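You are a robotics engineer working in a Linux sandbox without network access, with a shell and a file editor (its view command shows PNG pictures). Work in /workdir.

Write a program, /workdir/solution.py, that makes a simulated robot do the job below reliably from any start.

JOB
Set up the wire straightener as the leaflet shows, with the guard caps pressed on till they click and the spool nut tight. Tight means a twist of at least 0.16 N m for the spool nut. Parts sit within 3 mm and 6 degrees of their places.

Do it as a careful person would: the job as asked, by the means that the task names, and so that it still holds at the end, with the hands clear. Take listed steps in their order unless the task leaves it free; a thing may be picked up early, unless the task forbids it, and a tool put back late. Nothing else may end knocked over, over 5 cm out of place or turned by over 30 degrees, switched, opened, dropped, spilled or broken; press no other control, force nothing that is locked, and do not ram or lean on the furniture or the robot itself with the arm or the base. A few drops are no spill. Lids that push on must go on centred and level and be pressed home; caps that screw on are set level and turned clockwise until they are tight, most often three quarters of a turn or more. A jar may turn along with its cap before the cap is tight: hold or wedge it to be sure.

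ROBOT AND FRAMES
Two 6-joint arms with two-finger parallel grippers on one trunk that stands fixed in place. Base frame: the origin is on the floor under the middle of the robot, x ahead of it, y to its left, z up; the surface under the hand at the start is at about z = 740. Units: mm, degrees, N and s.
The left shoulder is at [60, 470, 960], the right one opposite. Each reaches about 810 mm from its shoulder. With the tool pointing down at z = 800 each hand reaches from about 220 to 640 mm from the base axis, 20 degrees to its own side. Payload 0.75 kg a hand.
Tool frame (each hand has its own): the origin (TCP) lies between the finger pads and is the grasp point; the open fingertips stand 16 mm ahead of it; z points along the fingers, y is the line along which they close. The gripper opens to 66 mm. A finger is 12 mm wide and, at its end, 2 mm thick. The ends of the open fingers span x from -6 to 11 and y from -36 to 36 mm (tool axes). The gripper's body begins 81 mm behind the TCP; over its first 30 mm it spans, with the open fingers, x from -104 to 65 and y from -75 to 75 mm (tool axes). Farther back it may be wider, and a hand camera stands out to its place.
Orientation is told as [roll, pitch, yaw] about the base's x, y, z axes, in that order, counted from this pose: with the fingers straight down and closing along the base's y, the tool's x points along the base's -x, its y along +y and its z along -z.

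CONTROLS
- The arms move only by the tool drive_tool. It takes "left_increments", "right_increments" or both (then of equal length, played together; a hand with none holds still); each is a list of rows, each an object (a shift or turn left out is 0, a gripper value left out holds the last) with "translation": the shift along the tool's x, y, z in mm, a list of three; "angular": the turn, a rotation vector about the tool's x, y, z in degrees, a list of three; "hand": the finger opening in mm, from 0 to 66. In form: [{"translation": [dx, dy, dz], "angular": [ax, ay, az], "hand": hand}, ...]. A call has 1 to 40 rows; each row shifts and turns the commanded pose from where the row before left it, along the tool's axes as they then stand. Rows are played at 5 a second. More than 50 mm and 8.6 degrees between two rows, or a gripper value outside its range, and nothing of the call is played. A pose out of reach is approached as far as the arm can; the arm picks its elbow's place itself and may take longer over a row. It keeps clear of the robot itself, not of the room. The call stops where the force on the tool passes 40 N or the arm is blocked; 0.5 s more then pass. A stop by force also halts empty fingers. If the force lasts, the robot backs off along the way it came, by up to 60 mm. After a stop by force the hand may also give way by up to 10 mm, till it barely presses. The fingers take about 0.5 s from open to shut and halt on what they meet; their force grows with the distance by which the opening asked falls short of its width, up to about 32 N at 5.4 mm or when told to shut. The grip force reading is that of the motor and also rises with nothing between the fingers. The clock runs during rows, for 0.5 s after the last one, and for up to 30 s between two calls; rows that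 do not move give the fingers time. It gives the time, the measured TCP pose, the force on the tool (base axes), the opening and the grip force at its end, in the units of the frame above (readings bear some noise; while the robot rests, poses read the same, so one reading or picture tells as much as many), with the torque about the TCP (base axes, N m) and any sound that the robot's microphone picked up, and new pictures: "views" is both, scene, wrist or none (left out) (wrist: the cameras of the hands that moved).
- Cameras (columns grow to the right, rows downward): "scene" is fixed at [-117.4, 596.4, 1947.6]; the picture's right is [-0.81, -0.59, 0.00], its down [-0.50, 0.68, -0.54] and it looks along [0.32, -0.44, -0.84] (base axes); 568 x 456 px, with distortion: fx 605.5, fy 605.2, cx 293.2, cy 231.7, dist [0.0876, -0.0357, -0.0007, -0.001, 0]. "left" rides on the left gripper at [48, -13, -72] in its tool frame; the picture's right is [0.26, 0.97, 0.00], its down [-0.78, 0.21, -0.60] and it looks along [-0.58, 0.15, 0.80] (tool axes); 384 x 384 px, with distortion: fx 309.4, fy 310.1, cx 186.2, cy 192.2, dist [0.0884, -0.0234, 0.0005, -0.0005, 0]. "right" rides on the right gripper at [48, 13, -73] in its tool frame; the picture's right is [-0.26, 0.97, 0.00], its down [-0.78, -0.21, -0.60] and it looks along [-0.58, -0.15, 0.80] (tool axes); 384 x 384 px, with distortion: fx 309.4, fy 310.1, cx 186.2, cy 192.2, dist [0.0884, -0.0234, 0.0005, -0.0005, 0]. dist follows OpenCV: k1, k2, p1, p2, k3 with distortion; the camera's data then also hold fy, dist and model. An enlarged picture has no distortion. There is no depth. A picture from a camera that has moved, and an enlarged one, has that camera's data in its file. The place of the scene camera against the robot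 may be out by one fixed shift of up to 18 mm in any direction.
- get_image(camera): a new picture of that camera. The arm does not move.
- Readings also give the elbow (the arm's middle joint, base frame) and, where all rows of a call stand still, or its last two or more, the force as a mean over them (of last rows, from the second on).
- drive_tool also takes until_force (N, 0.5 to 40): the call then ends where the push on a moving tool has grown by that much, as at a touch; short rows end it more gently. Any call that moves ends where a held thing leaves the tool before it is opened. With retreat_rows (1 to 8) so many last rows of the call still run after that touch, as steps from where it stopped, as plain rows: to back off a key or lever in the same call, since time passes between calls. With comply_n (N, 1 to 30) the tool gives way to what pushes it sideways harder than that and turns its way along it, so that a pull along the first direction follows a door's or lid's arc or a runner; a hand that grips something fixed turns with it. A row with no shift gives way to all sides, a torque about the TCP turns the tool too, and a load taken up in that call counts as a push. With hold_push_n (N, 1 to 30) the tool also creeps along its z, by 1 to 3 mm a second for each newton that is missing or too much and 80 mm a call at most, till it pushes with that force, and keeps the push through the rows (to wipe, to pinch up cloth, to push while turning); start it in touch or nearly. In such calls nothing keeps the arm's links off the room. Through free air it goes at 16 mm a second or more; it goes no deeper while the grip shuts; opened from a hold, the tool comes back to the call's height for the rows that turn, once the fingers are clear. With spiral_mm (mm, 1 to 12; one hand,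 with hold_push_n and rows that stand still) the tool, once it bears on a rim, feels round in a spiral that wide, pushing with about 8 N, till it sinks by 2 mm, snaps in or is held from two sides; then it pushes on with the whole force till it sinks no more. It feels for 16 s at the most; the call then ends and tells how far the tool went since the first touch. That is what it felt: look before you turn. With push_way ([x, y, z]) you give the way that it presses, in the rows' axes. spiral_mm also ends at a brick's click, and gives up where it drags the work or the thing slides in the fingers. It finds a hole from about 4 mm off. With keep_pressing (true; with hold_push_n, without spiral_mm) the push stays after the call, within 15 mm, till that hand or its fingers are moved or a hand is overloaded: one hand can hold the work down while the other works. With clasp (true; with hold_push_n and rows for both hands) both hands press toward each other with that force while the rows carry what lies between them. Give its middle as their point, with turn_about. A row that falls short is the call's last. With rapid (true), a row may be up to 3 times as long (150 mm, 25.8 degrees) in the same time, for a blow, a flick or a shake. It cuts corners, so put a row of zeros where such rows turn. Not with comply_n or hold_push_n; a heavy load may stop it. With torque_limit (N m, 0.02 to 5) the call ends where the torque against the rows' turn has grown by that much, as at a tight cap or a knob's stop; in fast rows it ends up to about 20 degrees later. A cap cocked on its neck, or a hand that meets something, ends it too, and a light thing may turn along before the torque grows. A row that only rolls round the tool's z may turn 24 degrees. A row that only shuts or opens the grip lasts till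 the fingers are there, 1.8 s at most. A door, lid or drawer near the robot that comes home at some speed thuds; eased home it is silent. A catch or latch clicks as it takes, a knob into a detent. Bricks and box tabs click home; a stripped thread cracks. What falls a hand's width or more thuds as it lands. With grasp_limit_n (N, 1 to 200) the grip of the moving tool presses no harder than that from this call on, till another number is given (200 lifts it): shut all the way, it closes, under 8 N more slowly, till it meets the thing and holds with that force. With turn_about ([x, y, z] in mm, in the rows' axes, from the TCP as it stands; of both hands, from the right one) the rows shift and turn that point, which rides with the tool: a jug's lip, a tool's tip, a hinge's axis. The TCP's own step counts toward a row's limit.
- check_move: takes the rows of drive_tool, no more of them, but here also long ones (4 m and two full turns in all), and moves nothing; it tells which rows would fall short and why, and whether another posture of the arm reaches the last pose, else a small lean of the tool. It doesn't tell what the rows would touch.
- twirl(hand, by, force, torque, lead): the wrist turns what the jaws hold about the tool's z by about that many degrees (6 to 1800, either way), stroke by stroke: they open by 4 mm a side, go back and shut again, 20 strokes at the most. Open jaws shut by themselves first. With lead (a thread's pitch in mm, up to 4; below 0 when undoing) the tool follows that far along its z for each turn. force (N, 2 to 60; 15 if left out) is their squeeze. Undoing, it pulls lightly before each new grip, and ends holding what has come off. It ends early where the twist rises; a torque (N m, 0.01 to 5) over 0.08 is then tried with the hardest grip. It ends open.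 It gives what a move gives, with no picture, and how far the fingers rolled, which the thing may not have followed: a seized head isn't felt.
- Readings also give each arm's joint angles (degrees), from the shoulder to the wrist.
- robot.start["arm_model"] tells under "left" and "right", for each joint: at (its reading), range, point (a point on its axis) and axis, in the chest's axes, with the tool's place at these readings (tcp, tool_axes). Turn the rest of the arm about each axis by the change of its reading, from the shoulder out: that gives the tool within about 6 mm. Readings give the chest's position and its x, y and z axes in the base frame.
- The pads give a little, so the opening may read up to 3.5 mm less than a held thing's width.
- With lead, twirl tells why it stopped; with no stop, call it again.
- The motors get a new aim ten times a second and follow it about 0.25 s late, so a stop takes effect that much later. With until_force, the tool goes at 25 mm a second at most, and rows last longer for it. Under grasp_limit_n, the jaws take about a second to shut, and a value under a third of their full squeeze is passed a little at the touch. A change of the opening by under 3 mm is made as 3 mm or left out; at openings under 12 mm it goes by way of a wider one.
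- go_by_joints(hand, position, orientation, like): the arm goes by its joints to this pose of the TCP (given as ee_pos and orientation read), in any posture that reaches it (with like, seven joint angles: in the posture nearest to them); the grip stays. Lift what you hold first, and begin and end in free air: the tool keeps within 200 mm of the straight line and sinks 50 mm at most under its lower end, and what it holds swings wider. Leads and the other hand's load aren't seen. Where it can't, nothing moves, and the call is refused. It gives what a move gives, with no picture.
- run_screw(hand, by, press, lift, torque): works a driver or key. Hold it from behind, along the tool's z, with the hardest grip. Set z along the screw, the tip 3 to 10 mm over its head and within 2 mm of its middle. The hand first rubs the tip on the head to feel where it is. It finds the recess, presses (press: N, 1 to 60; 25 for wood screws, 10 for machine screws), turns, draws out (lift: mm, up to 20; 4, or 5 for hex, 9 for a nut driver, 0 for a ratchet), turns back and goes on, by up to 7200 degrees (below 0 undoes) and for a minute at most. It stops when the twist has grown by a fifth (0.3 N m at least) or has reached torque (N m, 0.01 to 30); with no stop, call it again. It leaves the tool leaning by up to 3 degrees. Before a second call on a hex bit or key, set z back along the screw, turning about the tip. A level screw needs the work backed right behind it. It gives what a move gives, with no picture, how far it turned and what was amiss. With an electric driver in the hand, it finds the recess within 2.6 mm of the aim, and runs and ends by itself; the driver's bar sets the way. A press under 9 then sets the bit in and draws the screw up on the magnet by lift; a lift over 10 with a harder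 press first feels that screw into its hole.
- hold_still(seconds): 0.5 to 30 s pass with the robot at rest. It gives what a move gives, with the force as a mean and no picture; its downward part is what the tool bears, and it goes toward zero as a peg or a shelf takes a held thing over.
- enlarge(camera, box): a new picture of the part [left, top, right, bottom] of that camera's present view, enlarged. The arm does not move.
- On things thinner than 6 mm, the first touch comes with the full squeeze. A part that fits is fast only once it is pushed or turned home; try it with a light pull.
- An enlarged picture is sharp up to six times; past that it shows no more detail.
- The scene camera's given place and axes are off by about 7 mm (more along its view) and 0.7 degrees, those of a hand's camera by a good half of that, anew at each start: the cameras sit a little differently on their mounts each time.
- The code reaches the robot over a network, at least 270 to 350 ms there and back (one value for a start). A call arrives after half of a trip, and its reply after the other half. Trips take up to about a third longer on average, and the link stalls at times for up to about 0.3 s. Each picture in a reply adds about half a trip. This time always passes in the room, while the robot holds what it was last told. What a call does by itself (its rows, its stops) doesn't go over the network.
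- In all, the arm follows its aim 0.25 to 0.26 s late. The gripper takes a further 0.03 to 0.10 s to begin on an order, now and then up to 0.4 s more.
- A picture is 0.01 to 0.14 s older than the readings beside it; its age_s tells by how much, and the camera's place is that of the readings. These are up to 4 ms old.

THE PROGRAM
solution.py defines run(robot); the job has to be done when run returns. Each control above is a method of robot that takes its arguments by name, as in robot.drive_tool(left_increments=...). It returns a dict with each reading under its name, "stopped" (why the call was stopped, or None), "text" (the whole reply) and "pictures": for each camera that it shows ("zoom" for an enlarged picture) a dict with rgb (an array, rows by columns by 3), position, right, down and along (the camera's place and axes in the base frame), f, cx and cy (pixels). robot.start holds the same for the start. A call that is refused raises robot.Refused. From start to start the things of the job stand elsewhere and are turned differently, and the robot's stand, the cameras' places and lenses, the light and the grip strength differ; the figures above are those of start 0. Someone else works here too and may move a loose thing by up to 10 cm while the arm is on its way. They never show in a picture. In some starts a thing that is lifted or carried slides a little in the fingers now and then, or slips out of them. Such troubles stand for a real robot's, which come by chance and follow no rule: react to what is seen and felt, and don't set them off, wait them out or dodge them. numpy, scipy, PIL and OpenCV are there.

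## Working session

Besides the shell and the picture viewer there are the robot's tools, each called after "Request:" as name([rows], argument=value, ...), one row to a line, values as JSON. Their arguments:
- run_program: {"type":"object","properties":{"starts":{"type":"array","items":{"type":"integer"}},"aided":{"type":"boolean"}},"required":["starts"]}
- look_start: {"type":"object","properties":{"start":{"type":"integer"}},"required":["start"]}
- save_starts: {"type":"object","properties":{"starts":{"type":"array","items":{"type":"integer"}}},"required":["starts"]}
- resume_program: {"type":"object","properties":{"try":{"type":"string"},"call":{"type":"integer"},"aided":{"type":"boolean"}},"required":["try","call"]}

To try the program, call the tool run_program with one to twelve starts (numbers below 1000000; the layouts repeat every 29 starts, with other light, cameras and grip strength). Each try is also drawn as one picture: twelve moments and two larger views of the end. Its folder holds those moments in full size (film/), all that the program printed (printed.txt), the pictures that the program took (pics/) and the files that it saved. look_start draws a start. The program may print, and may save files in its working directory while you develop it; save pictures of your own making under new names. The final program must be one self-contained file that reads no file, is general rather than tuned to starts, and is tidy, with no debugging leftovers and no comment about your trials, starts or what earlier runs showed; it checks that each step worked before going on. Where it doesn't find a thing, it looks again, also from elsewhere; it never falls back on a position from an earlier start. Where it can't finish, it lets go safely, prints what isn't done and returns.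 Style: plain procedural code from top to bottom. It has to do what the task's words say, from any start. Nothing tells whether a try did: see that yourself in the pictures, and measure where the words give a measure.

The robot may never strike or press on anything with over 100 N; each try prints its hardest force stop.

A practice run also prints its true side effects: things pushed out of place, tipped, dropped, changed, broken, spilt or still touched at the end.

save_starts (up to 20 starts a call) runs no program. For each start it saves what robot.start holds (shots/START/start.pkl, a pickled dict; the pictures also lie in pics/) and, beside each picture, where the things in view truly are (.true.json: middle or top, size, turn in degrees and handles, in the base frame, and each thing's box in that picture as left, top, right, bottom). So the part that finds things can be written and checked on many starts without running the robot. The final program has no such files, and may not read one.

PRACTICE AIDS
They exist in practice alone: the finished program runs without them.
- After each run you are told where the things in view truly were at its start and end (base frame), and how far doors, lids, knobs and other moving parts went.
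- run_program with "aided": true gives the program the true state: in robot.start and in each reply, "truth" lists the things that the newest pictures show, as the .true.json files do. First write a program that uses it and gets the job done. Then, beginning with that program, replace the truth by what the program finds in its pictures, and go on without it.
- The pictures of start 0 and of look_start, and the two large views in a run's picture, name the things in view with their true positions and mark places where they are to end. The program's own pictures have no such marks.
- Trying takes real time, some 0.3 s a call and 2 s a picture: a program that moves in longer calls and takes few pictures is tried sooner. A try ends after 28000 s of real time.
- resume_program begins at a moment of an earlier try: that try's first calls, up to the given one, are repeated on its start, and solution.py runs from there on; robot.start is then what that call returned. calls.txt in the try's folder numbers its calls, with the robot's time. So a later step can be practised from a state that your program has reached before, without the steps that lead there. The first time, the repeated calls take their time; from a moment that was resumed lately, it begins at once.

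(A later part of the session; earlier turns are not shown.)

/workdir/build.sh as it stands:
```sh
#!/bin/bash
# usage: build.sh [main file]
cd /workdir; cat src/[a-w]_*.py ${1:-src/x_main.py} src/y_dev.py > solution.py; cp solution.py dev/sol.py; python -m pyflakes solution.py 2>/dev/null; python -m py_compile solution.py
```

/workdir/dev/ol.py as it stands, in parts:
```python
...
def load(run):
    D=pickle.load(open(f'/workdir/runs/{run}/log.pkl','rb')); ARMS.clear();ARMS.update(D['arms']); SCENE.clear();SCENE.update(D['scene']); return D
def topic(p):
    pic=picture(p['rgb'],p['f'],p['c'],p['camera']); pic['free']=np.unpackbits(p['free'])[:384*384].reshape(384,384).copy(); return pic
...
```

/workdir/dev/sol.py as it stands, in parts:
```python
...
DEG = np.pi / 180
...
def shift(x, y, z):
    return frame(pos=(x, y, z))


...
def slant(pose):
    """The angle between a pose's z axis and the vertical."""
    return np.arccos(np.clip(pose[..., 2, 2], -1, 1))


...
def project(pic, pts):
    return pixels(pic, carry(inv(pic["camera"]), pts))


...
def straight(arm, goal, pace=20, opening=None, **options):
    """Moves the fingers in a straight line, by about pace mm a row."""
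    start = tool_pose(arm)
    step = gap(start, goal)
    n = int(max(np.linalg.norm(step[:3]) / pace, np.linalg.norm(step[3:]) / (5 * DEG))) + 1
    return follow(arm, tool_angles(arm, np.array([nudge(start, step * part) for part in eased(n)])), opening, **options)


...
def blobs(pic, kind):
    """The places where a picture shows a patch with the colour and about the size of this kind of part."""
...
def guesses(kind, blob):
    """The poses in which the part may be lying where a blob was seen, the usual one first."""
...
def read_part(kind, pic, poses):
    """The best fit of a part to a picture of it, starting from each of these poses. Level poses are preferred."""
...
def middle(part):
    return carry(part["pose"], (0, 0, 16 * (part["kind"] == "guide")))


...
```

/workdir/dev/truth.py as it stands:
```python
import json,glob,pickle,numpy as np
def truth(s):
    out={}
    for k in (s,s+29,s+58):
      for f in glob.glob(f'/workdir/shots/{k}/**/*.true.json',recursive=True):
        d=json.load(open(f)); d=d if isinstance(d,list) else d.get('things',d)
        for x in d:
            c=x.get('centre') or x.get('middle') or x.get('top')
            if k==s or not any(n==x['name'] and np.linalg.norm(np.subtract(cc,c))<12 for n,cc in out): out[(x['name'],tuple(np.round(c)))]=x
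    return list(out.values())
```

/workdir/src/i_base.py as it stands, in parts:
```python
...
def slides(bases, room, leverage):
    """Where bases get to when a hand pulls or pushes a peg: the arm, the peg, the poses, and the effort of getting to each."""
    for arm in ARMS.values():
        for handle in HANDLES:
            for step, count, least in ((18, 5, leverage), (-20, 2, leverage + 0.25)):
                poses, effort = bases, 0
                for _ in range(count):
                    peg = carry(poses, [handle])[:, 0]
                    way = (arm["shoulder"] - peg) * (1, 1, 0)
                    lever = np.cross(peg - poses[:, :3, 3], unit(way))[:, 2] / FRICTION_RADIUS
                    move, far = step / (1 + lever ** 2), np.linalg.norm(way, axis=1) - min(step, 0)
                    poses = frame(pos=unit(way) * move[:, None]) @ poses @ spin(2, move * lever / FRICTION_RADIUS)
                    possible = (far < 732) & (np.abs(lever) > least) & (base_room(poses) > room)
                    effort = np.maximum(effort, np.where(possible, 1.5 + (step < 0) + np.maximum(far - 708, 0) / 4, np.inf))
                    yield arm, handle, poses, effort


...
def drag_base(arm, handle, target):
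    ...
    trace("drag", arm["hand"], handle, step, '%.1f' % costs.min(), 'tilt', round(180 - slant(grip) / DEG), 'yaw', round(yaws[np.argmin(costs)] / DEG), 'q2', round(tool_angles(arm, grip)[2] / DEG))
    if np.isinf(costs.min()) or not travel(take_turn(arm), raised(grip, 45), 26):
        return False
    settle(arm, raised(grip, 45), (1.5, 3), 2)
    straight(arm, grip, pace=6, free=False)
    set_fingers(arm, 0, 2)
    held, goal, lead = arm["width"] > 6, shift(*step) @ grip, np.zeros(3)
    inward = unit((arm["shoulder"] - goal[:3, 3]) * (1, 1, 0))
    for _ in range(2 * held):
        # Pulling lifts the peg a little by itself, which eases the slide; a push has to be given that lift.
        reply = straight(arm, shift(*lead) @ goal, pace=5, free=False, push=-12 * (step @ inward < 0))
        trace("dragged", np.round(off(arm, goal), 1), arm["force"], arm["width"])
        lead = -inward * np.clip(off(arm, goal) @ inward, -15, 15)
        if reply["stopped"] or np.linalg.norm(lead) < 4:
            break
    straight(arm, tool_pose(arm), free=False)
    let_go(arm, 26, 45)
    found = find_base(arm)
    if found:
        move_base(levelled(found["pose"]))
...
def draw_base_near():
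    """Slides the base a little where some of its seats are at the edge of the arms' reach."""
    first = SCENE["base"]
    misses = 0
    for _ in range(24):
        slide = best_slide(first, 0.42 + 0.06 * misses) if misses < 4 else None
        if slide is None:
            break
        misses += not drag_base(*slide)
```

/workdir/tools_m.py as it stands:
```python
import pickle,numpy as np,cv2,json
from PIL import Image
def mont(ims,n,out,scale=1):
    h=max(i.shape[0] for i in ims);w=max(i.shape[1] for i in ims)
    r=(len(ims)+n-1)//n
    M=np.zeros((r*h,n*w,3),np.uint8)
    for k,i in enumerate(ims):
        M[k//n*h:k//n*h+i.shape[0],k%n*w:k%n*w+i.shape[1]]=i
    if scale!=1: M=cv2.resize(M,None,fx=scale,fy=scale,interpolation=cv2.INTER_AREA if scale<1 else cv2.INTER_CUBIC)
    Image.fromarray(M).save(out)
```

Request:
resume_program(try="020_start133", call=93)

```text
start 133: the program ran to its end; ended at 317 s after 69 calls; force stops 3, the hardest at 40 N; side effects: none; picture: runs/022_start133/film.png
truly, at the start (base frame, mm): straightener base middle [550.0, -26.0, 779.0], turned 11.0 degrees; brake ring middle [709.0, 429.0, 752.0], turned 123.0 degrees; wire spool middle [580.0, 259.0, 766.0], turned 20.0 degrees; brass roller middle [534.0, -213.0, 758.0], turned -59.0 degrees; nylon roller middle [674.0, -201.0, 758.0], turned -3.0 degrees; brass roller middle [597.0, -176.0, 750.0], turned 9.0 degrees; nylon roller middle [460.0, -439.0, 749.0], turned -158.0 degrees; brass roller middle [503.0, -402.0, 758.0], turned 89.0 degrees; roller guard middle [675.0, -320.0, 764.0], turned -90.0 degrees; wire guide middle [515.0, 289.0, 773.0], turned -87.0 degrees; wire guide middle [519.0, 225.0, 773.0], turned -87.0 degrees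; spool nut middle [492.0, 178.0, 751.0], turned 168.0 degrees; guard cap middle [477.0, 459.0, 748.0], turned -153.0 degrees; guard cap middle [601.0, 464.0, 748.0], turned 15.0 degrees; spool board middle [589.0, 313.0, 751.0], turned -87.0 degrees; roller board middle [595.0, -320.0, 750.0], turned -90.0 degrees
truly, at the end (base frame, mm): straightener base middle [491.0, -11.0, 779.0], turned 56.0 degrees; brake ring middle [709.0, 429.0, 752.0], turned 123.0 degrees; wire spool middle [580.0, 259.0, 766.0], turned 20.0 degrees; brass roller middle [534.0, -213.0, 758.0], turned -59.0 degrees; nylon roller middle [674.0, -201.0, 758.0], turned -3.0 degrees; brass roller middle [597.0, -176.0, 750.0], turned 9.0 degrees; nylon roller middle [460.0, -439.0, 749.0], turned -158.0 degrees; brass roller middle [503.0, -402.0, 758.0], turned 89.0 degrees; roller guard middle [675.0, -320.0, 764.0], turned -90.0 degrees; wire guide middle [515.0, 289.0, 773.0], turned -87.0 degrees; wire guide middle [519.0, 225.0, 773.0], turned -87.0 degrees; spool nut middle [492.0, 178.0, 751.0], turned 168.0 degrees; guard cap middle [477.0, 459.0, 748.0], turned -153.0 degrees; guard cap middle [601.0, 464.0, 748.0], turned 15.0 degrees; roller board middle [595.0, -320.0, 750.0], turned -90.0 degrees; spool board middle [589.0, 313.0, 751.0], turned -87.0 degrees
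```

```bash
cd /workdir && cut -c1-170 runs/022_start133/trace.txt | grep -av spot | sed 's/array//g; s/np.float64//g; s/  */ /g; s/0., 0., 0.,//g; s/\[[0-9]* [0-9]*\] //g'
```

```text
cost 203.5666533035401 better place ((16.3), ([-33., -25.,  10.]), ([-81., 31.,  45.]))
drag right [-125. 0. 24.] [-21.57 -52.51 0. ] 2.1 tilt 8 yaw 105 q2 61
dragged [11.5 -0.6 0.4] [ 20.7 21.4 -12.3] 9.9
dragged [ 8.2 -4.7 0.9] [ 23.1 21.1 -12.8] 9.9
cost 83.22236775418246 better place ((17.3), ([-46., -2 0., 14.]), ([-77., 15.,  42.]))
drag left [76. 10.5 23. ] [-12.3 13.25 0. ] 7.0 tilt 48 yaw 0 q2 48
STOPPED drive_tool stopped in row 5 (left hand): the force on the tool passed its limit at 40 N (the readings
dragged [14. 4.1 3.1] [-13.8 12.3 2.7] 7.6
cost 104.25891653208991 better place ((13.5), ([-54., 11.,  24.]), ([-74., 25.,  50.]))
drag left [76. 10.5 23. ] [-38.52 38.05 0. ] 7.1 tilt 44 yaw 0 q2 47
STOPPED drive_tool stopped in row 3 (left hand): the force on the tool passed its limit at 40 N (the readings
dragged [ 37.1 -34. -0.7] [-21. 19.6 4.4] 7.8
cost 101.59547814412447 better place ((12.3), ([-55., 14.,  25.]), ([-78., 38.,  46.]))
drag left [76. 10.5 23. ] [-38.72 37.83 0. ] 6.6 tilt 44 yaw 0 q2 49
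STOPPED drive_tool stopped in row 5 (left hand): the force on the tool passed its limit at 40 N (the readings
dragged [ 35.1 -30.5 1.2] [-21.5 20.9 6.3] 7.6
cost 81.85079776742677 better place ((10.0), ([-29., -22.,  21.]), ([-68., 31.,  40.]))
drag left [-125. 0. 24.] [ 10.32 -17.15 0. ] 5.4 tilt 40 yaw 0 q2 63
dragged [ 0.9 -2. -0.4] [-16.5 29. -7.7] 9.9
cost 71.73464293306895 better place ((7.4), ([-68., 29.,  40.]), ([-68., 29.,  40.]))
drag left [76. 10.5 23. ] [-67.59 59.4 0. ] 6.5 tilt 48 yaw 165 q2 54
dragged [9.8 1.6 1.4] [ 17.7 -14.2 -13.2] 7.6
dragged [5.2 5.3 1.6] [ 17.5 -13.5 -15. ] 7.8
cost 4.865980571835702 better place False
final [1.41]
real 205
```

```bash
cd /workdir && cat > tmp/e1.py <<'E'
import sys; sys.path.insert(0,'/workdir/tmp'); from ed import *
I='/workdir/src/i_base.py'
sub(I,'np.maximum(far - 708, 0) / 4','np.maximum(far - 708, 0) / 2.5')
sub(I,'0.42 + 0.06 * misses) if misses < 4','0.42 + 0.04 * misses) if misses < 7')
sub(I,'''        # Pulling lifts the peg a little by itself, which eases the slide; a push has to be given that lift.
        reply = straight(arm, shift(*lead) @ goal, pace=5, free=False, push=-12 * (step @ inward < 0))
''','''        reply = straight(arm, shift(*lead) @ goal, pace=5, free=False, push=-lift)
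''')
sub(I,'''    for _ in range(2 * held):''','''    # Lifting the peg a little eases the slide. A pull with a bent elbow does that by itself.
    lift = 12 * (step @ inward < 0 or arm["q"][2] < 55 * DEG)
    for _ in range(2 * held):''')
E
./py tmp/e1.py && ./build.sh && cat > tmp/t32.py <<'E'
from ol import *
D=load('020_start94'); c=np.array([358,25,744.])
for i in (66,69,72,76,91,94,97,101):
    v=max(k for k in range(i) if D['pics'][k]['f']<330); view=topic(D['pics'][v]); pic=topic(D['pics'][i])
    for b in blobs(view,'guide'):
        if np.linalg.norm(b['low']-c)<40:
            t=time.time(); p=read_part('guide',pic,guesses('guide',b)); print(i,np.round(b['place']),np.round(b['low']),'%.2f'%p['worth'],np.round(middle(p)),round(slant(p['pose'])/DEG),'%.1fs'%(time.time()-t), 'uv',np.round(project(pic,b['low'])))
D=load('020_start113'); c=np.array([389,-180,750.])
for i in (43,44,45,74,75,97,98):
    print(i,[(np.round(b['place']),b['whole']) for b in blobs(topic(D['pics'][i]),'brass roller') if np.linalg.norm(b['place']-c)<60])
E
./py tmp/t32.py
```

```text
66 [340.  50. 780.] [354.  28. 749.] 1.12 [360.  29. 743.] 90 2.3s uv [189. 198.]
69 [356.  11. 780.] [356.  20. 749.] 0.78 [360.  34. 731.] 89 2.2s uv [205. 174.]
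72 [341.  10. 780.] [354.  21. 749.] 1.02 [360.  30. 743.] 89 2.5s uv [198. 198.]
76 [339.  -9. 780.] [354.  18. 749.] 1.11 [360.  30. 744.] 89 2.4s uv [204. 198.]
91 [326.  67. 780.] [352.  30. 749.] 1.12 [361.  27. 743.] 90 2.2s uv [189. 194.]
94 [346.  -5. 780.] [354.  17. 749.] 0.91 [359.  30. 742.] 89 2.6s uv [203. 178.]
97 [330.  -8. 780.] [352.  17. 749.] 1.03 [360.  30. 744.] 89 2.3s uv [194. 193.]
101 [326. -28. 780.] [352.  16. 749.] 1.13 [359.  29. 745.] 90 1.0s uv [197. 196.]
43 [(array([ 384., -181.,  757.]), np.True_)]
44 [(array([ 384., -182.,  757.]), np.True_)]
45 [(array([ 385., -181.,  757.]), np.True_)]
74 [(array([ 384., -180.,  757.]), np.True_)]
75 [(array([ 382., -181.,  757.]), np.True_)]
97 [(array([ 380., -181.,  757.]), np.True_)]
98 [(array([ 379., -183.,  757.]), np.True_)]
```

```bash
cd /workdir; ls; ls src; wc -l src/*.py solution.py; ./build.sh; ls runs | tail -5
```

```text
__pycache__
build.sh
dev
pics
py
runs
shots
solution.py
src
start0
tmp
tools_m.py
a_geom.py
b_vision.py
c_models.py
d_arm.py
e_calib.py
f_survey.py
g_plan.py
h_act.py
i_base.py
x_main.py
y_dev.py
    93 src/a_geom.py
   222 src/b_vision.py
   121 src/c_models.py
   204 src/d_arm.py
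   183 src/e_calib.py
   286 src/f_survey.py
   122 src/g_plan.py
   402 src/h_act.py
   124 src/i_base.py
    50 src/x_main.py
    50 src/y_dev.py
  1857 solution.py
  3714 total
020_start90
020_start93
020_start94
021_start133
022_start133
```

Request:
run_program(starts=[162,152,171,165,170,151,158,153,156,167,148,149])

```text
start 162: the program ran to its end; ended at 393 s after 183 calls; force stops 7, the hardest at 40 N; side effects: none; picture: runs/023_start162/film.png
truly, at the start (base frame, mm): straightener base middle [550.0, -26.0, 779.0], turned 11.0 degrees; brake ring middle [708.0, 429.0, 752.0], turned 123.0 degrees; wire spool middle [580.0, 259.0, 766.0], turned 20.0 degrees; brass roller middle [534.0, -213.0, 758.0], turned -59.0 degrees; nylon roller middle [674.0, -201.0, 758.0], turned -2.0 degrees; brass roller middle [597.0, -176.0, 750.0], turned 9.0 degrees; nylon roller middle [460.0, -439.0, 749.0], turned -158.0 degrees; brass roller middle [503.0, -402.0, 758.0], turned 89.0 degrees; roller guard middle [675.0, -320.0, 764.0], turned -90.0 degrees; wire guide middle [515.0, 290.0, 773.0], turned -87.0 degrees; wire guide middle [519.0, 225.0, 773.0], turned -87.0 degrees; spool nut middle [492.0, 178.0, 751.0], turned 168.0 degrees; guard cap middle [477.0, 459.0, 748.0], turned -153.0 degrees; guard cap middle [601.0, 464.0, 748.0], turned 15.0 degrees; spool board middle [589.0, 314.0, 751.0], turned -87.0 degrees; roller board middle [595.0, -320.0, 750.0], turned -90.0 degrees
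truly, at the end (base frame, mm): straightener base middle [528.0, -53.0, 779.0], turned 24.0 degrees; brake ring middle [708.0, 429.0, 752.0], turned 123.0 degrees; wire spool middle [580.0, 259.0, 766.0], turned 20.0 degrees; brass roller middle [534.0, -213.0, 758.0], turned -59.0 degrees; nylon roller middle [674.0, -201.0, 758.0], turned -2.0 degrees; brass roller middle [597.0, -176.0, 750.0], turned 9.0 degrees; nylon roller middle [460.0, -439.0, 749.0], turned -158.0 degrees; brass roller middle [503.0, -402.0, 758.0], turned 89.0 degrees; roller guard middle [675.0, -320.0, 764.0], turned -90.0 degrees; wire guide middle [515.0, 290.0, 773.0], turned -87.0 degrees; wire guide middle [519.0, 225.0, 773.0], turned -87.0 degrees; spool nut middle [492.0, 178.0, 751.0], turned 168.0 degrees; guard cap middle [477.0, 459.0, 748.0], turned -153.0 degrees; guard cap middle [601.0, 464.0, 748.0], turned 15.0 degrees; spool board middle [589.0, 314.0, 751.0], turned -87.0 degrees; roller board middle [595.0, -320.0, 750.0], turned -90.0 degrees
Not done: guide not fitted, guide not fitted, brass roller not fitted, brass roller not fitted, brass roller not fitted, nylon roller not fitted, nylon roller not fitted, guard not fitted, cap not fitted, cap not fitted, ring not fitted, spool not fitted, nut not fitted, spool nut not tight.

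start 152: the program ran to its end; ended at 1091 s after 529 calls; force stops 0; side effects: none; picture: runs/023_start152/film.png
truly, at the start (base frame, mm): straightener base middle [501.0, 3.0, 779.0], turned -85.0 degrees; brake ring middle [612.0, 206.0, 752.0], turned -134.0 degrees; wire spool middle [552.0, 334.0, 766.0], turned 161.0 degrees; brass roller middle [500.0, -219.0, 758.0], turned 74.0 degrees; nylon roller middle [456.0, -359.0, 758.0], turned 4.0 degrees; brass roller middle [493.0, -282.0, 758.0], turned -153.0 degrees; nylon roller middle [459.0, -417.0, 758.0], turned 105.0 degrees; brass roller middle [510.0, -454.0, 749.0], turned 140.0 degrees; roller guard middle [575.0, -320.0, 764.0], turned -90.0 degrees; wire guide middle [419.0, 303.0, 773.0], turned -94.0 degrees; wire guide middle [414.0, 238.0, 773.0], turned -94.0 degrees; spool nut middle [390.0, 444.0, 757.0], turned 81.0 degrees; guard cap middle [448.0, 218.0, 757.0], turned -21.0 degrees; guard cap middle [530.0, 279.0, 757.0], turned -173.0 degrees; spool board middle [495.0, 318.0, 751.0], turned -94.0 degrees
truly, at the end (base frame, mm): straightener base middle [496.0, 4.0, 779.0], turned -83.0 degrees; brake ring middle [480.0, 129.0, 764.0], turned -168.0 degrees; wire spool middle [480.0, 128.0, 786.0], turned 141.0 degrees; roller guard middle [500.0, -27.0, 794.0], turned -83.0 degrees; wire guide middle [513.0, -137.0, 769.0], turned -83.0 degrees; wire guide middle [487.0, 75.0, 769.0], turned -83.0 degrees; spool nut middle [480.0, 128.0, 812.0], turned 58.0 degrees; guard cap middle [509.0, 46.0, 806.0], turned -46.0 degrees; guard cap middle [491.0, -101.0, 806.0], turned -152.0 degrees; spool board middle [494.0, 319.0, 751.0], turned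 -94.0 degrees; roller board middle [495.0, -320.0, 750.0], turned -90.0 degrees
The wire straightener is set up.

start 171: the program ran to its end; ended at 1134 s after 507 calls; force stops 1, the hardest at 40 N; side effects: none; picture: runs/023_start171/film.png
truly, at the start (base frame, mm): straightener base middle [364.0, -7.0, 779.0], turned 94.0 degrees; brake ring middle [513.0, 444.0, 750.0], turned -78.0 degrees; wire spool middle [439.0, 354.0, 766.0], turned 33.0 degrees; brass roller middle [385.0, -180.0, 750.0], turned 6.0 degrees; nylon roller middle [303.0, -386.0, 750.0], turned -97.0 degrees; brass roller middle [454.0, -237.0, 758.0], turned 162.0 degrees; nylon roller middle [458.0, -458.0, 750.0], turned 4.0 degrees; brass roller middle [383.0, -438.0, 758.0], turned -46.0 degrees; roller guard middle [525.0, -320.0, 764.0], turned -90.0 degrees; wire guide middle [370.0, 290.0, 773.0], turned -90.0 degrees; wire guide middle [370.0, 225.0, 773.0], turned -90.0 degrees; spool nut middle [542.0, 240.0, 757.0], turned 169.0 degrees; guard cap middle [403.0, 234.0, 757.0], turned -111.0 degrees; guard cap middle [315.0, 251.0, 748.0], turned -122.0 degrees; roller board middle [445.0, -320.0, 750.0], turned -90.0 degrees; spool board middle [445.0, 310.0, 751.0], turned -90.0 degrees
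truly, at the end (base frame, mm): straightener base middle [364.0, -7.0, 779.0], turned 94.0 degrees; wire spool middle [371.0, -131.0, 786.0], turned 150.0 degrees; roller guard middle [362.0, 25.0, 794.0], turned -86.0 degrees; wire guide middle [368.0, -79.0, 769.0], turned -86.0 degrees; wire guide middle [355.0, 135.0, 769.0], turned -87.0 degrees; spool nut middle [371.0, -132.0, 812.0], turned 147.0 degrees; guard cap middle [375.0, 98.0, 806.0], turned -162.0 degrees; guard cap middle [348.0, -48.0, 806.0], turned 177.0 degrees; spool board middle [445.0, 310.0, 751.0], turned -90.0 degrees; roller board middle [445.0, -320.0, 750.0], turned -90.0 degrees
The wire straightener is set up.

start 165: the program ran to its end; ended at 1082 s after 538 calls; force stops 0; side effects: none; picture: runs/023_start165/film.png
truly, at the start (base frame, mm): straightener base middle [486.0, -12.0, 779.0], turned -78.0 degrees; brake ring middle [489.0, 431.0, 754.0], turned 138.0 degrees; wire spool middle [367.0, 420.0, 763.0], turned 46.0 degrees; brass roller middle [427.0, -225.0, 758.0], turned -77.0 degrees; nylon roller middle [399.0, -452.0, 749.0], turned 92.0 degrees; brass roller middle [493.0, -208.0, 758.0], turned 3.0 degrees; nylon roller middle [364.0, -297.0, 753.0], turned 21.0 degrees; brass roller middle [379.0, -212.0, 758.0], turned -118.0 degrees; roller guard middle [575.0, -320.0, 764.0], turned -90.0 degrees; wire guide middle [416.0, 294.0, 773.0], turned -94.0 degrees; wire guide middle [412.0, 230.0, 773.0], turned -94.0 degrees; spool nut middle [513.0, 270.0, 757.0], turned 72.0 degrees; guard cap middle [597.0, 386.0, 757.0], turned -123.0 degrees; guard cap middle [542.0, 439.0, 749.0], turned 11.0 degrees; spool board middle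 [493.0, 309.0, 751.0], turned -94.0 degrees; roller board middle [495.0, -320.0, 750.0], turned -90.0 degrees
truly, at the end (base frame, mm): straightener base middle [485.0, -12.0, 779.0], turned -77.0 degrees; brake ring middle [458.0, 110.0, 764.0], turned 34.0 degrees; wire spool middle [458.0, 110.0, 786.0], turned -3.0 degrees; roller guard middle [492.0, -43.0, 794.0], turned 102.0 degrees; wire guide middle [517.0, -151.0, 769.0], turned -77.0 degrees; wire guide middle [470.0, 59.0, 769.0], turned -77.0 degrees; spool nut middle [458.0, 110.0, 812.0], turned 57.0 degrees; guard cap middle [490.0, -117.0, 806.0], turned 147.0 degrees; guard cap middle [494.0, 31.0, 806.0], turned -9.0 degrees; roller board middle [495.0, -320.0, 750.0], turned -90.0 degrees; spool board middle [493.0, 309.0, 751.0], turned -94.0 degrees
The wire straightener is set up.

start 170: the program ran to its end; ended at 1252 s after 604 calls; force stops 0; side effects: none; picture: runs/023_start170/film.png
truly, at the start (base frame, mm): straightener base middle [477.0, 35.0, 779.0], turned -169.0 degrees; brake ring middle [444.0, 442.0, 751.0], turned 91.0 degrees; wire spool middle [599.0, 365.0, 766.0], turned 150.0 degrees; brass roller middle [459.0, -292.0, 758.0], turned -19.0 degrees; nylon roller middle [485.0, -394.0, 758.0], turned 84.0 degrees; brass roller middle [468.0, -191.0, 749.0], turned 59.0 degrees; nylon roller middle [349.0, -352.0, 750.0], turned 82.0 degrees; brass roller middle [570.0, -220.0, 758.0], turned -176.0 degrees; roller guard middle [568.0, -331.0, 764.0], turned -89.0 degrees; wire guide middle [420.0, 290.0, 773.0], turned -90.0 degrees; wire guide middle [420.0, 225.0, 773.0], turned -90.0 degrees; spool nut middle [493.0, 294.0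, 757.0], turned 30.0 degrees; guard cap middle [403.0, 181.0, 749.0], turned 2.0 degrees; guard cap middle [580.0, 177.0, 748.0], turned -44.0 degrees; roller board middle [488.0, -332.0, 750.0], turned -89.0 degrees; spool board middle [495.0, 310.0, 751.0], turned -90.0 degrees
truly, at the end (base frame, mm): straightener base middle [461.0, 67.0, 779.0], turned -154.0 degrees; brake ring middle [573.0, 120.0, 764.0], turned -18.0 degrees; wire spool middle [574.0, 120.0, 786.0], turned 140.0 degrees; roller guard middle [432.0, 54.0, 794.0], turned 26.0 degrees; wire guide middle [526.0, 98.0, 769.0], turned -154.0 degrees; wire guide middle [332.0, 5.0, 769.0], turned -155.0 degrees; spool nut middle [573.0, 121.0, 812.0], turned -38.0 degrees; guard cap middle [359.0, 38.0, 806.0], turned -33.0 degrees; guard cap middle [504.0, 68.0, 806.0], turned -8.0 degrees; roller board middle [488.0, -332.0, 750.0], turned -89.0 degrees; spool board middle [495.0, 310.0, 751.0], turned -90.0 degrees
The wire straightener is set up.

start 151: the program ran to its end; ended at 1133 s after 573 calls; force stops 0; side effects: none; picture: runs/023_start151/film.png
truly, at the start (base frame, mm): straightener base middle [504.0, 0.0, 779.0], turned -112.0 degrees; brake ring middle [518.0, 360.0, 754.0], turned -49.0 degrees; wire spool middle [600.0, 447.0, 762.0], turned 13.0 degrees; brass roller middle [538.0, -247.0, 758.0], turned 25.0 degrees; nylon roller middle [550.0, -453.0, 749.0], turned 6.0 degrees; brass roller middle [560.0, -337.0, 758.0], turned -22.0 degrees; nylon roller middle [479.0, -239.0, 758.0], turned 37.0 degrees; brass roller middle [689.0, -460.0, 750.0], turned -174.0 degrees; roller guard middle [675.0, -320.0, 764.0], turned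 -90.0 degrees; wire guide middle [520.0, 290.0, 773.0], turned -90.0 degrees; wire guide middle [520.0, 225.0, 773.0], turned -90.0 degrees; spool nut middle [685.0, 438.0, 752.0], turned 17.0 degrees; guard cap middle [647.0, 216.0, 757.0], turned 16.0 degrees; guard cap middle [462.0, 293.0, 748.0], turned -32.0 degrees
truly, at the end (base frame, mm): straightener base middle [502.0, 2.0, 779.0], turned -111.0 degrees; wire spool middle [547.0, 119.0, 786.0], turned -68.0 degrees; roller guard middle [491.0, -28.0, 794.0], turned -111.0 degrees; wire guide middle [452.0, -131.0, 769.0], turned -110.0 degrees; wire guide middle [528.0, 70.0, 769.0], turned -111.0 degrees; spool nut middle [546.0, 119.0, 812.0], turned -71.0 degrees; guard cap middle [533.0, 34.0, 806.0], turned 1.0 degrees; guard cap middle [448.0, -88.0, 806.0], turned 87.0 degrees; spool board middle [594.0, 311.0, 751.0], turned -91.0 degrees; roller board middle [595.0, -320.0, 750.0], turned -90.0 degrees
The wire straightener is set up.

start 158: the program ran to its end; ended at 440 s after 229 calls; force stops 0; side effects: none; picture: runs/023_start158/film.png
truly, at the start (base frame, mm): straightener base middle [495.0, 7.0, 779.0], turned -87.0 degrees; brake ring middle [481.0, 387.0, 754.0], turned -148.0 degrees; wire spool middle [587.0, 385.0, 766.0], turned -71.0 degrees; brass roller middle [458.0, -318.0, 758.0], turned -79.0 degrees; nylon roller middle [402.0, -233.0, 758.0], turned -145.0 degrees; brass roller middle [481.0, -195.0, 749.0], turned -40.0 degrees; nylon roller middle [469.0, -390.0, 758.0], turned -100.0 degrees; brass roller middle [629.0, -185.0, 749.0], turned -121.0 degrees; roller guard middle [556.0, -353.0, 764.0], turned -96.0 degrees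; wire guide middle [427.0, 296.0, 773.0], turned -91.0 degrees; wire guide middle [426.0, 231.0, 773.0], turned -91.0 degrees; spool nut middle [361.0, 417.0, 748.0], turned -140.0 degrees; guard cap middle [466.0, 286.0, 757.0], turned 168.0 degrees; guard cap middle [396.0, 302.0, 757.0], turned -90.0 degrees; roller board middle [477.0, -344.0, 750.0], turned -96.0 degrees; spool board middle [503.0, 314.0, 751.0], turned -91.0 degrees
truly, at the end (base frame, mm): straightener base middle [495.0, 7.0, 779.0], turned -87.0 degrees; brake ring middle [481.0, 387.0, 754.0], turned -148.0 degrees; wire spool middle [587.0, 385.0, 766.0], turned -72.0 degrees; brass roller middle [458.0, -318.0, 758.0], turned -79.0 degrees; nylon roller middle [402.0, -233.0, 758.0], turned -145.0 degrees; brass roller middle [481.0, -195.0, 749.0], turned -40.0 degrees; nylon roller middle [469.0, -390.0, 758.0], turned -100.0 degrees; brass roller middle [629.0, -185.0, 749.0], turned -121.0 degrees; roller guard middle [556.0, -353.0, 764.0], turned -96.0 degrees; wire guide middle [326.0, 14.0, 744.0], turned -72.0 degrees; wire guide middle [296.0, 3.0, 747.0], turned 168.0 degrees; guard cap middle [465.0, 286.0, 757.0], turned 168.0 degrees; guard cap middle [396.0, 303.0, 757.0], turned -91.0 degrees; roller board middle [477.0, -344.0, 750.0], turned -96.0 degrees; spool board middle [502.0, 315.0, 751.0], turned -91.0 degrees
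Not done: guide not fitted, guide not fitted, brass roller not fitted, brass roller not fitted, brass roller not fitted, nylon roller not fitted, nylon roller not fitted, guard not fitted, cap not fitted, cap not fitted, ring not fitted, spool not fitted, nut not fitted, spool nut not tight.

start 153: the program ran to its end; ended at 1174 s after 550 calls; force stops 0; side effects: none; picture: runs/023_start153/film.png
truly, at the start (base frame, mm): straightener base middle [398.0, -4.0, 779.0], turned -73.0 degrees; brake ring middle [520.0, 271.0, 752.0], turned -21.0 degrees; brass roller middle [333.0, -182.0, 750.0], turned -180.0 degrees; nylon roller middle [375.0, -399.0, 758.0], turned -45.0 degrees; brass roller middle [379.0, -255.0, 758.0], turned 113.0 degrees; nylon roller middle [322.0, -452.0, 753.0], turned -147.0 degrees; brass roller middle [349.0, -354.0, 758.0], turned 111.0 degrees; roller guard middle [475.0, -320.0, 764.0], turned -90.0 degrees; wire guide middle [320.0, 290.0, 773.0], turned -90.0 degrees; wire guide middle [320.0, 225.0, 773.0], turned -90.0 degrees; spool nut middle [428.0, 320.0, 757.0], turned -74.0 degrees; guard cap middle [424.0, 162.0, 748.0], turned 114.0 degrees; guard cap middle [428.0, 445.0, 748.0], turned -88.0 degrees; spool board middle [395.0, 310.0, 751.0], turned -90.0 degrees; roller board middle [395.0, -320.0, 750.0], turned -90.0 degrees; straightener leaflet middle [701.0, -85.0, 873.0], turned -74.0 degrees
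truly, at the end (base frame, mm): straightener base middle [397.0, -4.0, 779.0], turned -72.0 degrees; brake ring middle [360.0, 115.0, 764.0], turned -93.0 degrees; wire spool middle [360.0, 114.0, 786.0], turned 93.0 degrees; roller guard middle [407.0, -35.0, 794.0], turned -72.0 degrees; wire guide middle [440.0, -140.0, 769.0], turned -72.0 degrees; wire guide middle [375.0, 65.0, 769.0], turned -73.0 degrees; spool nut middle [359.0, 115.0, 812.0], turned -93.0 degrees; guard cap middle [411.0, -109.0, 806.0], turned 70.0 degrees; guard cap middle [402.0, 39.0, 806.0], turned -53.0 degrees; spool board middle [395.0, 311.0, 751.0], turned -90.0 degrees; roller board middle [395.0, -320.0, 750.0], turned -90.0 degrees
The wire straightener is set up.

start 156: the program ran to its end; ended at 1050 s after 524 calls; force stops 0; side effects: none; picture: runs/023_start156/film.png
truly, at the start (base frame, mm): straightener base middle [402.0, -59.0, 779.0], turned -102.0 degrees; brake ring middle [528.0, 135.0, 752.0], turned 133.0 degrees; wire spool middle [524.0, 274.0, 766.0], turned 82.0 degrees; brass roller middle [378.0, -328.0, 758.0], turned 44.0 degrees; nylon roller middle [315.0, -461.0, 758.0], turned -154.0 degrees; brass roller middle [420.0, -286.0, 758.0], turned 63.0 degrees; nylon roller middle [337.0, -382.0, 758.0], turned -167.0 degrees; roller guard middle [505.0, -372.0, 764.0], turned -87.0 degrees; wire guide middle [370.0, 240.0, 773.0], turned -90.0 degrees; wire guide middle [370.0, 175.0, 773.0], turned -90.0 degrees; spool nut middle [451.0, 306.0, 757.0], turned -15.0 degrees; guard cap middle [399.0, 395.0, 748.0], turned -167.0 degrees; guard cap middle [293.0, 205.0, 748.0], turned -117.0 degrees; roller board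 middle [425.0, -376.0, 750.0], turned -87.0 degrees; spool board middle [445.0, 260.0, 751.0], turned -90.0 degrees; straightener leaflet middle [771.0, -114.0, 873.0], turned -78.0 degrees
truly, at the end (base frame, mm): straightener base middle [402.0, -59.0, 779.0], turned -102.0 degrees; brake ring middle [428.0, 63.0, 764.0], turned 156.0 degrees; wire spool middle [428.0, 64.0, 786.0], turned 51.0 degrees; roller guard middle [395.0, -90.0, 794.0], turned -102.0 degrees; wire guide middle [417.0, 11.0, 769.0], turned -102.0 degrees; wire guide middle [371.0, -199.0, 769.0], turned -102.0 degrees; spool nut middle [428.0, 64.0, 812.0], turned -41.0 degrees; guard cap middle [362.0, -156.0, 806.0], turned -156.0 degrees; guard cap middle [428.0, -23.0, 806.0], turned -167.0 degrees; roller board middle [425.0, -376.0, 750.0], turned -87.0 degrees; spool board middle [444.0, 261.0, 751.0], turned -91.0 degrees
The wire straightener is set up.

start 167: the program ran to its end; ended at 1141 s after 534 calls; force stops 0; side effects: none; picture: runs/023_start167/film.png
truly, at the start (base frame, mm): straightener base middle [365.0, 1.0, 779.0], turned -82.0 degrees; brake ring middle [366.0, 405.0, 754.0], turned 40.0 degrees; wire spool middle [457.0, 429.0, 766.0], turned 32.0 degrees; brass roller middle [397.0, -273.0, 758.0], turned 2.0 degrees; nylon roller middle [306.0, -323.0, 758.0], turned 170.0 degrees; brass roller middle [400.0, -346.0, 758.0], turned 77.0 degrees; nylon roller middle [314.0, -431.0, 758.0], turned 86.0 degrees; brass roller middle [280.0, -389.0, 758.0], turned 99.0 degrees; roller guard middle [475.0, -320.0, 764.0], turned -90.0 degrees; wire guide middle [323.0, 285.0, 773.0], turned -84.0 degrees; wire guide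 middle [330.0, 221.0, 773.0], turned -84.0 degrees; spool nut middle [293.0, 339.0, 757.0], turned -118.0 degrees; guard cap middle [303.0, 454.0, 748.0], turned -16.0 degrees; guard cap middle [290.0, 384.0, 757.0], turned -87.0 degrees; roller board middle [395.0, -320.0, 750.0], turned -90.0 degrees; spool board middle [395.0, 313.0, 751.0], turned -84.0 degrees
truly, at the end (base frame, mm): straightener base middle [364.0, 1.0, 779.0], turned -82.0 degrees; wire spool middle [346.0, 125.0, 786.0], turned -24.0 degrees; roller guard middle [369.0, -31.0, 794.0], turned -82.0 degrees; wire guide middle [354.0, 72.0, 769.0], turned -82.0 degrees; wire guide middle [384.0, -141.0, 769.0], turned 98.0 degrees; spool nut middle [346.0, 125.0, 812.0], turned -116.0 degrees; guard cap middle [361.0, -104.0, 806.0], turned -161.0 degrees; guard cap middle [376.0, 43.0, 806.0], turned -108.0 degrees; spool board middle [395.0, 313.0, 751.0], turned -84.0 degrees; roller board middle [395.0, -320.0, 750.0], turned -90.0 degrees
The wire straightener is set up.

start 148: the program ran to its end; ended at 1173 s after 591 calls; force stops 0; side effects: none; picture: runs/023_start148/film.png
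truly, at the start (base frame, mm): straightener base middle [575.0, 15.0, 779.0], turned -44.0 degrees; brake ring middle [460.0, 416.0, 750.0], turned -162.0 degrees; wire spool middle [731.0, 408.0, 763.0], turned 14.0 degrees; brass roller middle [568.0, -234.0, 758.0], turned -42.0 degrees; nylon roller middle [490.0, -249.0, 758.0], turned -102.0 degrees; brass roller middle [546.0, -278.0, 758.0], turned -125.0 degrees; nylon roller middle [519.0, -421.0, 758.0], turned -171.0 degrees; brass roller middle [605.0, -385.0, 758.0], turned 43.0 degrees; roller guard middle [670.0, -358.0, 764.0], turned -98.0 degrees; wire guide middle [520.0, 290.0, 773.0], turned -90.0 degrees; wire guide middle [520.0, 225.0, 773.0], turned -90.0 degrees; spool nut middle [463.0, 263.0, 749.0], turned -1.0 degrees; guard cap middle [562.0, 259.0, 757.0], turned 19.0 degrees; guard cap middle [646.0, 357.0, 757.0], turned 80.0 degrees; spool board middle [595.0, 310.0, 751.0], turned -90.0 degrees; roller board middle [591.0, -347.0, 750.0], turned -98.0 degrees
truly, at the end (base frame, mm): straightener base middle [510.0, -33.0, 779.0], turned -76.0 degrees; wire spool middle [479.0, 89.0, 786.0], turned -98.0 degrees; roller guard middle [517.0, -64.0, 794.0], turned -76.0 degrees; wire guide middle [545.0, -171.0, 769.0], turned -76.0 degrees; wire guide middle [492.0, 37.0, 769.0], turned -76.0 degrees; spool nut middle [479.0, 88.0, 812.0], turned -41.0 degrees; guard cap middle [518.0, -138.0, 806.0], turned -6.0 degrees; guard cap middle [518.0, 10.0, 806.0], turned 53.0 degrees; spool board middle [594.0, 310.0, 751.0], turned -90.0 degrees; roller board middle [591.0, -347.0, 750.0], turned -98.0 degrees
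The wire straightener is set up.

start 149: the program ran to its end; ended at 1259 s after 598 calls; force stops 1, the hardest at 40 N; side effects: none; picture: runs/023_start149/film.png
truly, at the start (base frame, mm): straightener base middle [562.0, -17.0, 779.0], turned -53.0 degrees; brake ring middle [593.0, 223.0, 754.0], turned 4.0 degrees; wire spool middle [649.0, 368.0, 766.0], turned -84.0 degrees; brass roller middle [569.0, -201.0, 758.0], turned -85.0 degrees; nylon roller middle [545.0, -407.0, 758.0], turned 115.0 degrees; brass roller middle [550.0, -335.0, 758.0], turned 142.0 degrees; nylon roller middle [525.0, -452.0, 749.0], turned 122.0 degrees; brass roller middle [654.0, -434.0, 758.0], turned 28.0 degrees; roller guard middle [656.0, -315.0, 764.0], turned -91.0 degrees; wire guide middle [506.0, 288.0, 773.0], turned -79.0 degrees; wire guide middle [518.0, 224.0, 773.0], turned -79.0 degrees; spool nut middle [690.0, 442.0, 751.0], turned 35.0 degrees; guard cap middle [688.0, 313.0, 757.0], turned -177.0 degrees; guard cap middle [476.0, 419.0, 757.0], turned -173.0 degrees
truly, at the end (base frame, mm): straightener base middle [511.0, -56.0, 779.0], turned -29.0 degrees; wire spool middle [402.0, 4.0, 786.0], turned -140.0 degrees; brass roller middle [544.0, -63.0, 781.0], turned -92.0 degrees; brass roller middle [582.0, -85.0, 781.0], turned 147.0 degrees; brass roller middle [506.0, -42.0, 781.0], turned 104.0 degrees; roller guard middle [539.0, -72.0, 794.0], turned 151.0 degrees; wire guide middle [636.0, -126.0, 769.0], turned -29.0 degrees; wire guide middle [448.0, -22.0, 769.0], turned -29.0 degrees; spool nut middle [402.0, 5.0, 812.0], turned -24.0 degrees; guard cap middle [485.0, -21.0, 806.0], turned 154.0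 degrees; guard cap middle [593.0, -123.0, 806.0], turned -45.0 degrees; spool board middle [575.0, 322.0, 751.0], turned -79.0 degrees; roller board middle [576.0, -313.0, 750.0], turned -91.0 degrees
The wire straightener is set up.
```

```bash
cd /workdir; cat runs/023_start158/trace.txt | cut -c1-220 | head -120
```

```text
[11 16] mount left [ 4.42 -1.55 -7.47 -0.   -0.    0.01] [np.float64(0.93), np.float64(0.93), np.float64(0.93)]
[13 21] spot 483 -1 [ 90. 321.] [np.float64(0.52), np.float64(0.9)]
[13 21] calibrate [0.1] [array([ 0. ,  0.4,  0.1,  2.4, -0.5,  0.3]), array([ 0.,  0.,  0.,  0., -0., -0.])]
[15 26] view 0.95 511
[15 26] calibrate [0.5 0.2] [array([ 0. , -0. ,  0.6,  2.3, -0.2, -0.5]), array([-0.,  0., -0.,  0., -0.,  0.])]
[17 31] view 0.95 414
[17 31] calibrate [0.5 0.4 0.5] [array([ 0. ,  0.2,  0.2,  2.3,  0. , -0.6]), array([ 0., -0., -0.,  0.,  0., -0.])]
[19 35] view 0.95 257
[19 35] calibrate [0.4 0.5 0.5 0.4] [array([-0. ,  0. ,  0.4,  2.4, -0.1, -0.6]), array([-0.,  0., -0., -0.,  0.,  0.])]
[21 39] view 0.86 337
[21 39] calibrate [0.4 0.5 0.6 0.4 0.7] [array([-0. ,  0. ,  0.5,  2.4, -0.1, -0.5]), array([-0., -0., -0., -0.,  0., -0.])]
[23 44] view 0.95 361
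[23 44] calibrate [0.4 0.4 0.6 0.5 0.8 0.6] [array([-0. ,  0.1,  0.4,  2.4, -0. , -0.6]), array([-0.,  0., -0.,  0.,  0.,  0.])]
[25 48] view 0.79 270
[25 48] calibrate [0.4 0.4 0.7 0.7 0.8 0.6 1.1] [array([-0. ,  0.1,  0.4,  2.3, -0.1, -0.5]), array([-0.,  0., -0.,  0.,  0.,  0.])]
[25 48] balance [1.01 1.   0.98]
[33 61] mount right [-1.23  0.51 -2.34  0.   -0.   -0.  ] [np.float64(0.98), np.float64(0.98), np.float64(0.98)]
[35 66] spot 497 23 [ 95. 328.] [np.float64(0.47), np.float64(0.89)]
[35 66] calibrate [0.4 0.4 0.7 0.7 0.8 0.6 1.1 0.1] [array([-0.7,  0.1,  0.4,  2.3, -0.1, -0.5]), array([-0.3,  0.1,  0.2, -0.3,  1. ,  0.1])]
[37 71] view 0.97 342
[37 71] calibrate [0.4 0.4 0.7 0.7 0.8 0.6 1.1 0.4 0.3] [array([-1. ,  0.1,  0.4,  2.3, -0.1, -0.5]), array([ 0.1, -0.2,  0.6, -0.5,  1.2,  1. ])]
[39 77] view 0.93 438
[39 77] calibrate [0.4 0.4 0.7 0.7 0.8 0.6 1.1 0.4 0.3 0.2] [array([-0.9,  0.1,  0.3,  2.3, -0.1, -0.5]), array([ 0. ,  0.1,  0.1, -0.6,  1.5,  0.8])]
[41 83] view 0.92 490
[41 83] calibrate [0.4 0.4 0.7 0.7 0.8 0.6 1.1 0.4 0.3 0.5 0.4] [array([-1. ,  0.1,  0.4,  2.3, -0.1, -0.5]), array([ 0. ,  0.1,  0. , -0.5,  1.6,  0.9])]
[43 87] view 0.8 180
[43 87] calibrate [0.4 0.4 0.7 0.7 0.8 0.6 1.1 0.4 0.4 0.6 0.6 0.8] [array([-1. ,  0.1,  0.3,  2.3, -0.1, -0.5]), array([-0. , -0. ,  0.1, -0.4,  1.5,  0.8])]
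[45 92] view 0.89 339
[45 92] calibrate [0.4 0.5 0.7 0.7 0.8 0.6 1.1 0.4 0.5 0.6 0.6 0.7 0.5] [array([-1. ,  0.1,  0.3,  2.3, -0.1, -0.6]), array([-0. , -0.1,  0.1, -0.4,  1.6,  0.8])]
[47 98] view 0.91 345
[47 98] calibrate [0.5 0.5 0.8 0.8 0.9 0.5 1.1 0.4 0.4 0.6 0.5 0.9 0.5 0.8] [array([-1.1,  0.1,  0.3,  2.3, -0.1, -0.6]), array([-0. , -0.2,  0.4, -0.4,  1.5,  0.8])]
[47 98] balance [1.01 1.01 0.98]
[51 105] scan 21 spool spool [586. 385. 763.] 0 1.29
[52 105] scan 22 ring ring [481. 387. 749.] 0 1.27
[53 105] scan 23 nut nut [360. 419. 742.] 0 1.12
[56 114] scan 25 cap cap [463. 286. 751.] 1 1.03
[59 120] scan 27 spool spool [423. 267. 767.] 90 0.61
[60 120] scan 28 guide guide [423. 232. 777.] 0 1.25
[61 120] scan 29 guide guide [425. 297. 777.] 0 1.28
[62 120] scan 30 cap cap [395. 300. 751.] 90 0.70
[63 120] scan 31 cap cap [464. 288. 754.] 1 1.07
[66 133] scan 33 cap cap [416. 219. 757.] 89 0.62
[74 148] scan 37 guard guard [ 551. -355.  763.] 0 1.34
[75 148] scan 38 brass roller brass roller [ 454. -320.  754.] 0 1.22
[76 148] scan 39 nylon roller nylon roller [ 463. -392.  755.] 0 1.23
[81 158] scan 42 brass roller brass roller [ 478. -196.  746.] 1 1.21
[82 158] scan 43 brass roller brass roller [ 626. -187.  748.] 0 1.23
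[83 158] scan 44 nylon roller nylon roller [ 398. -234.  755.] 0 1.16
[90 178] cost 0.10636333382002705 [90 178] better place False
[90 178] ===== guide [142.8   0.    0. ]
[92 186] examine 48 guide 1.14 [-0.8 -1.9  1.5] 0 gap 2.0
[92 186] plan left 23.1 tilt 0 > 0 lift 0 [310.   0. 751.]
[94 192] take [ 0.6 -0.4 -0.8] [95 193] width -1.2
[98 199] held 49 0.86 [ 0.   0.  -0.2] [-0.2  0.  -0.1]
[100 202] set down [2.  0.6 0.7]
[105 214] examine 50 guide 0.49 [2.  4.7 4.3] 3 gap 4.7
[108 227] examine 51 guide 1.27 [-0.7 -1.7  1.1] 1 gap 1.6
[108 227] plan left 24.5 tilt 5 > 6 lift 0 [310.   0. 751.]
[110 233] take [ 0.8 -0.1  0.8] [111 234] width -1.3
[114 242] held 52 0.54 [-0.3  0.1  0. ] [-0.6 -0.3 -1.8]
[116 245] set down [ 0.7 -1.6  5.1]
[121 258] examine 53 guide 0.16 [-7.   3.3 -5.1] 4 gap -0.2
[226 433] FAILED
[229 440] END ['guide not fitted', 'guide not fitted', 'brass roller not fitted', 'brass roller not fitted', 'brass roller not fitted', 'nylon roller not fitted', 'nylon roller not fitted', 'guard not fitted', 'cap not f
[229 440] real 736
```

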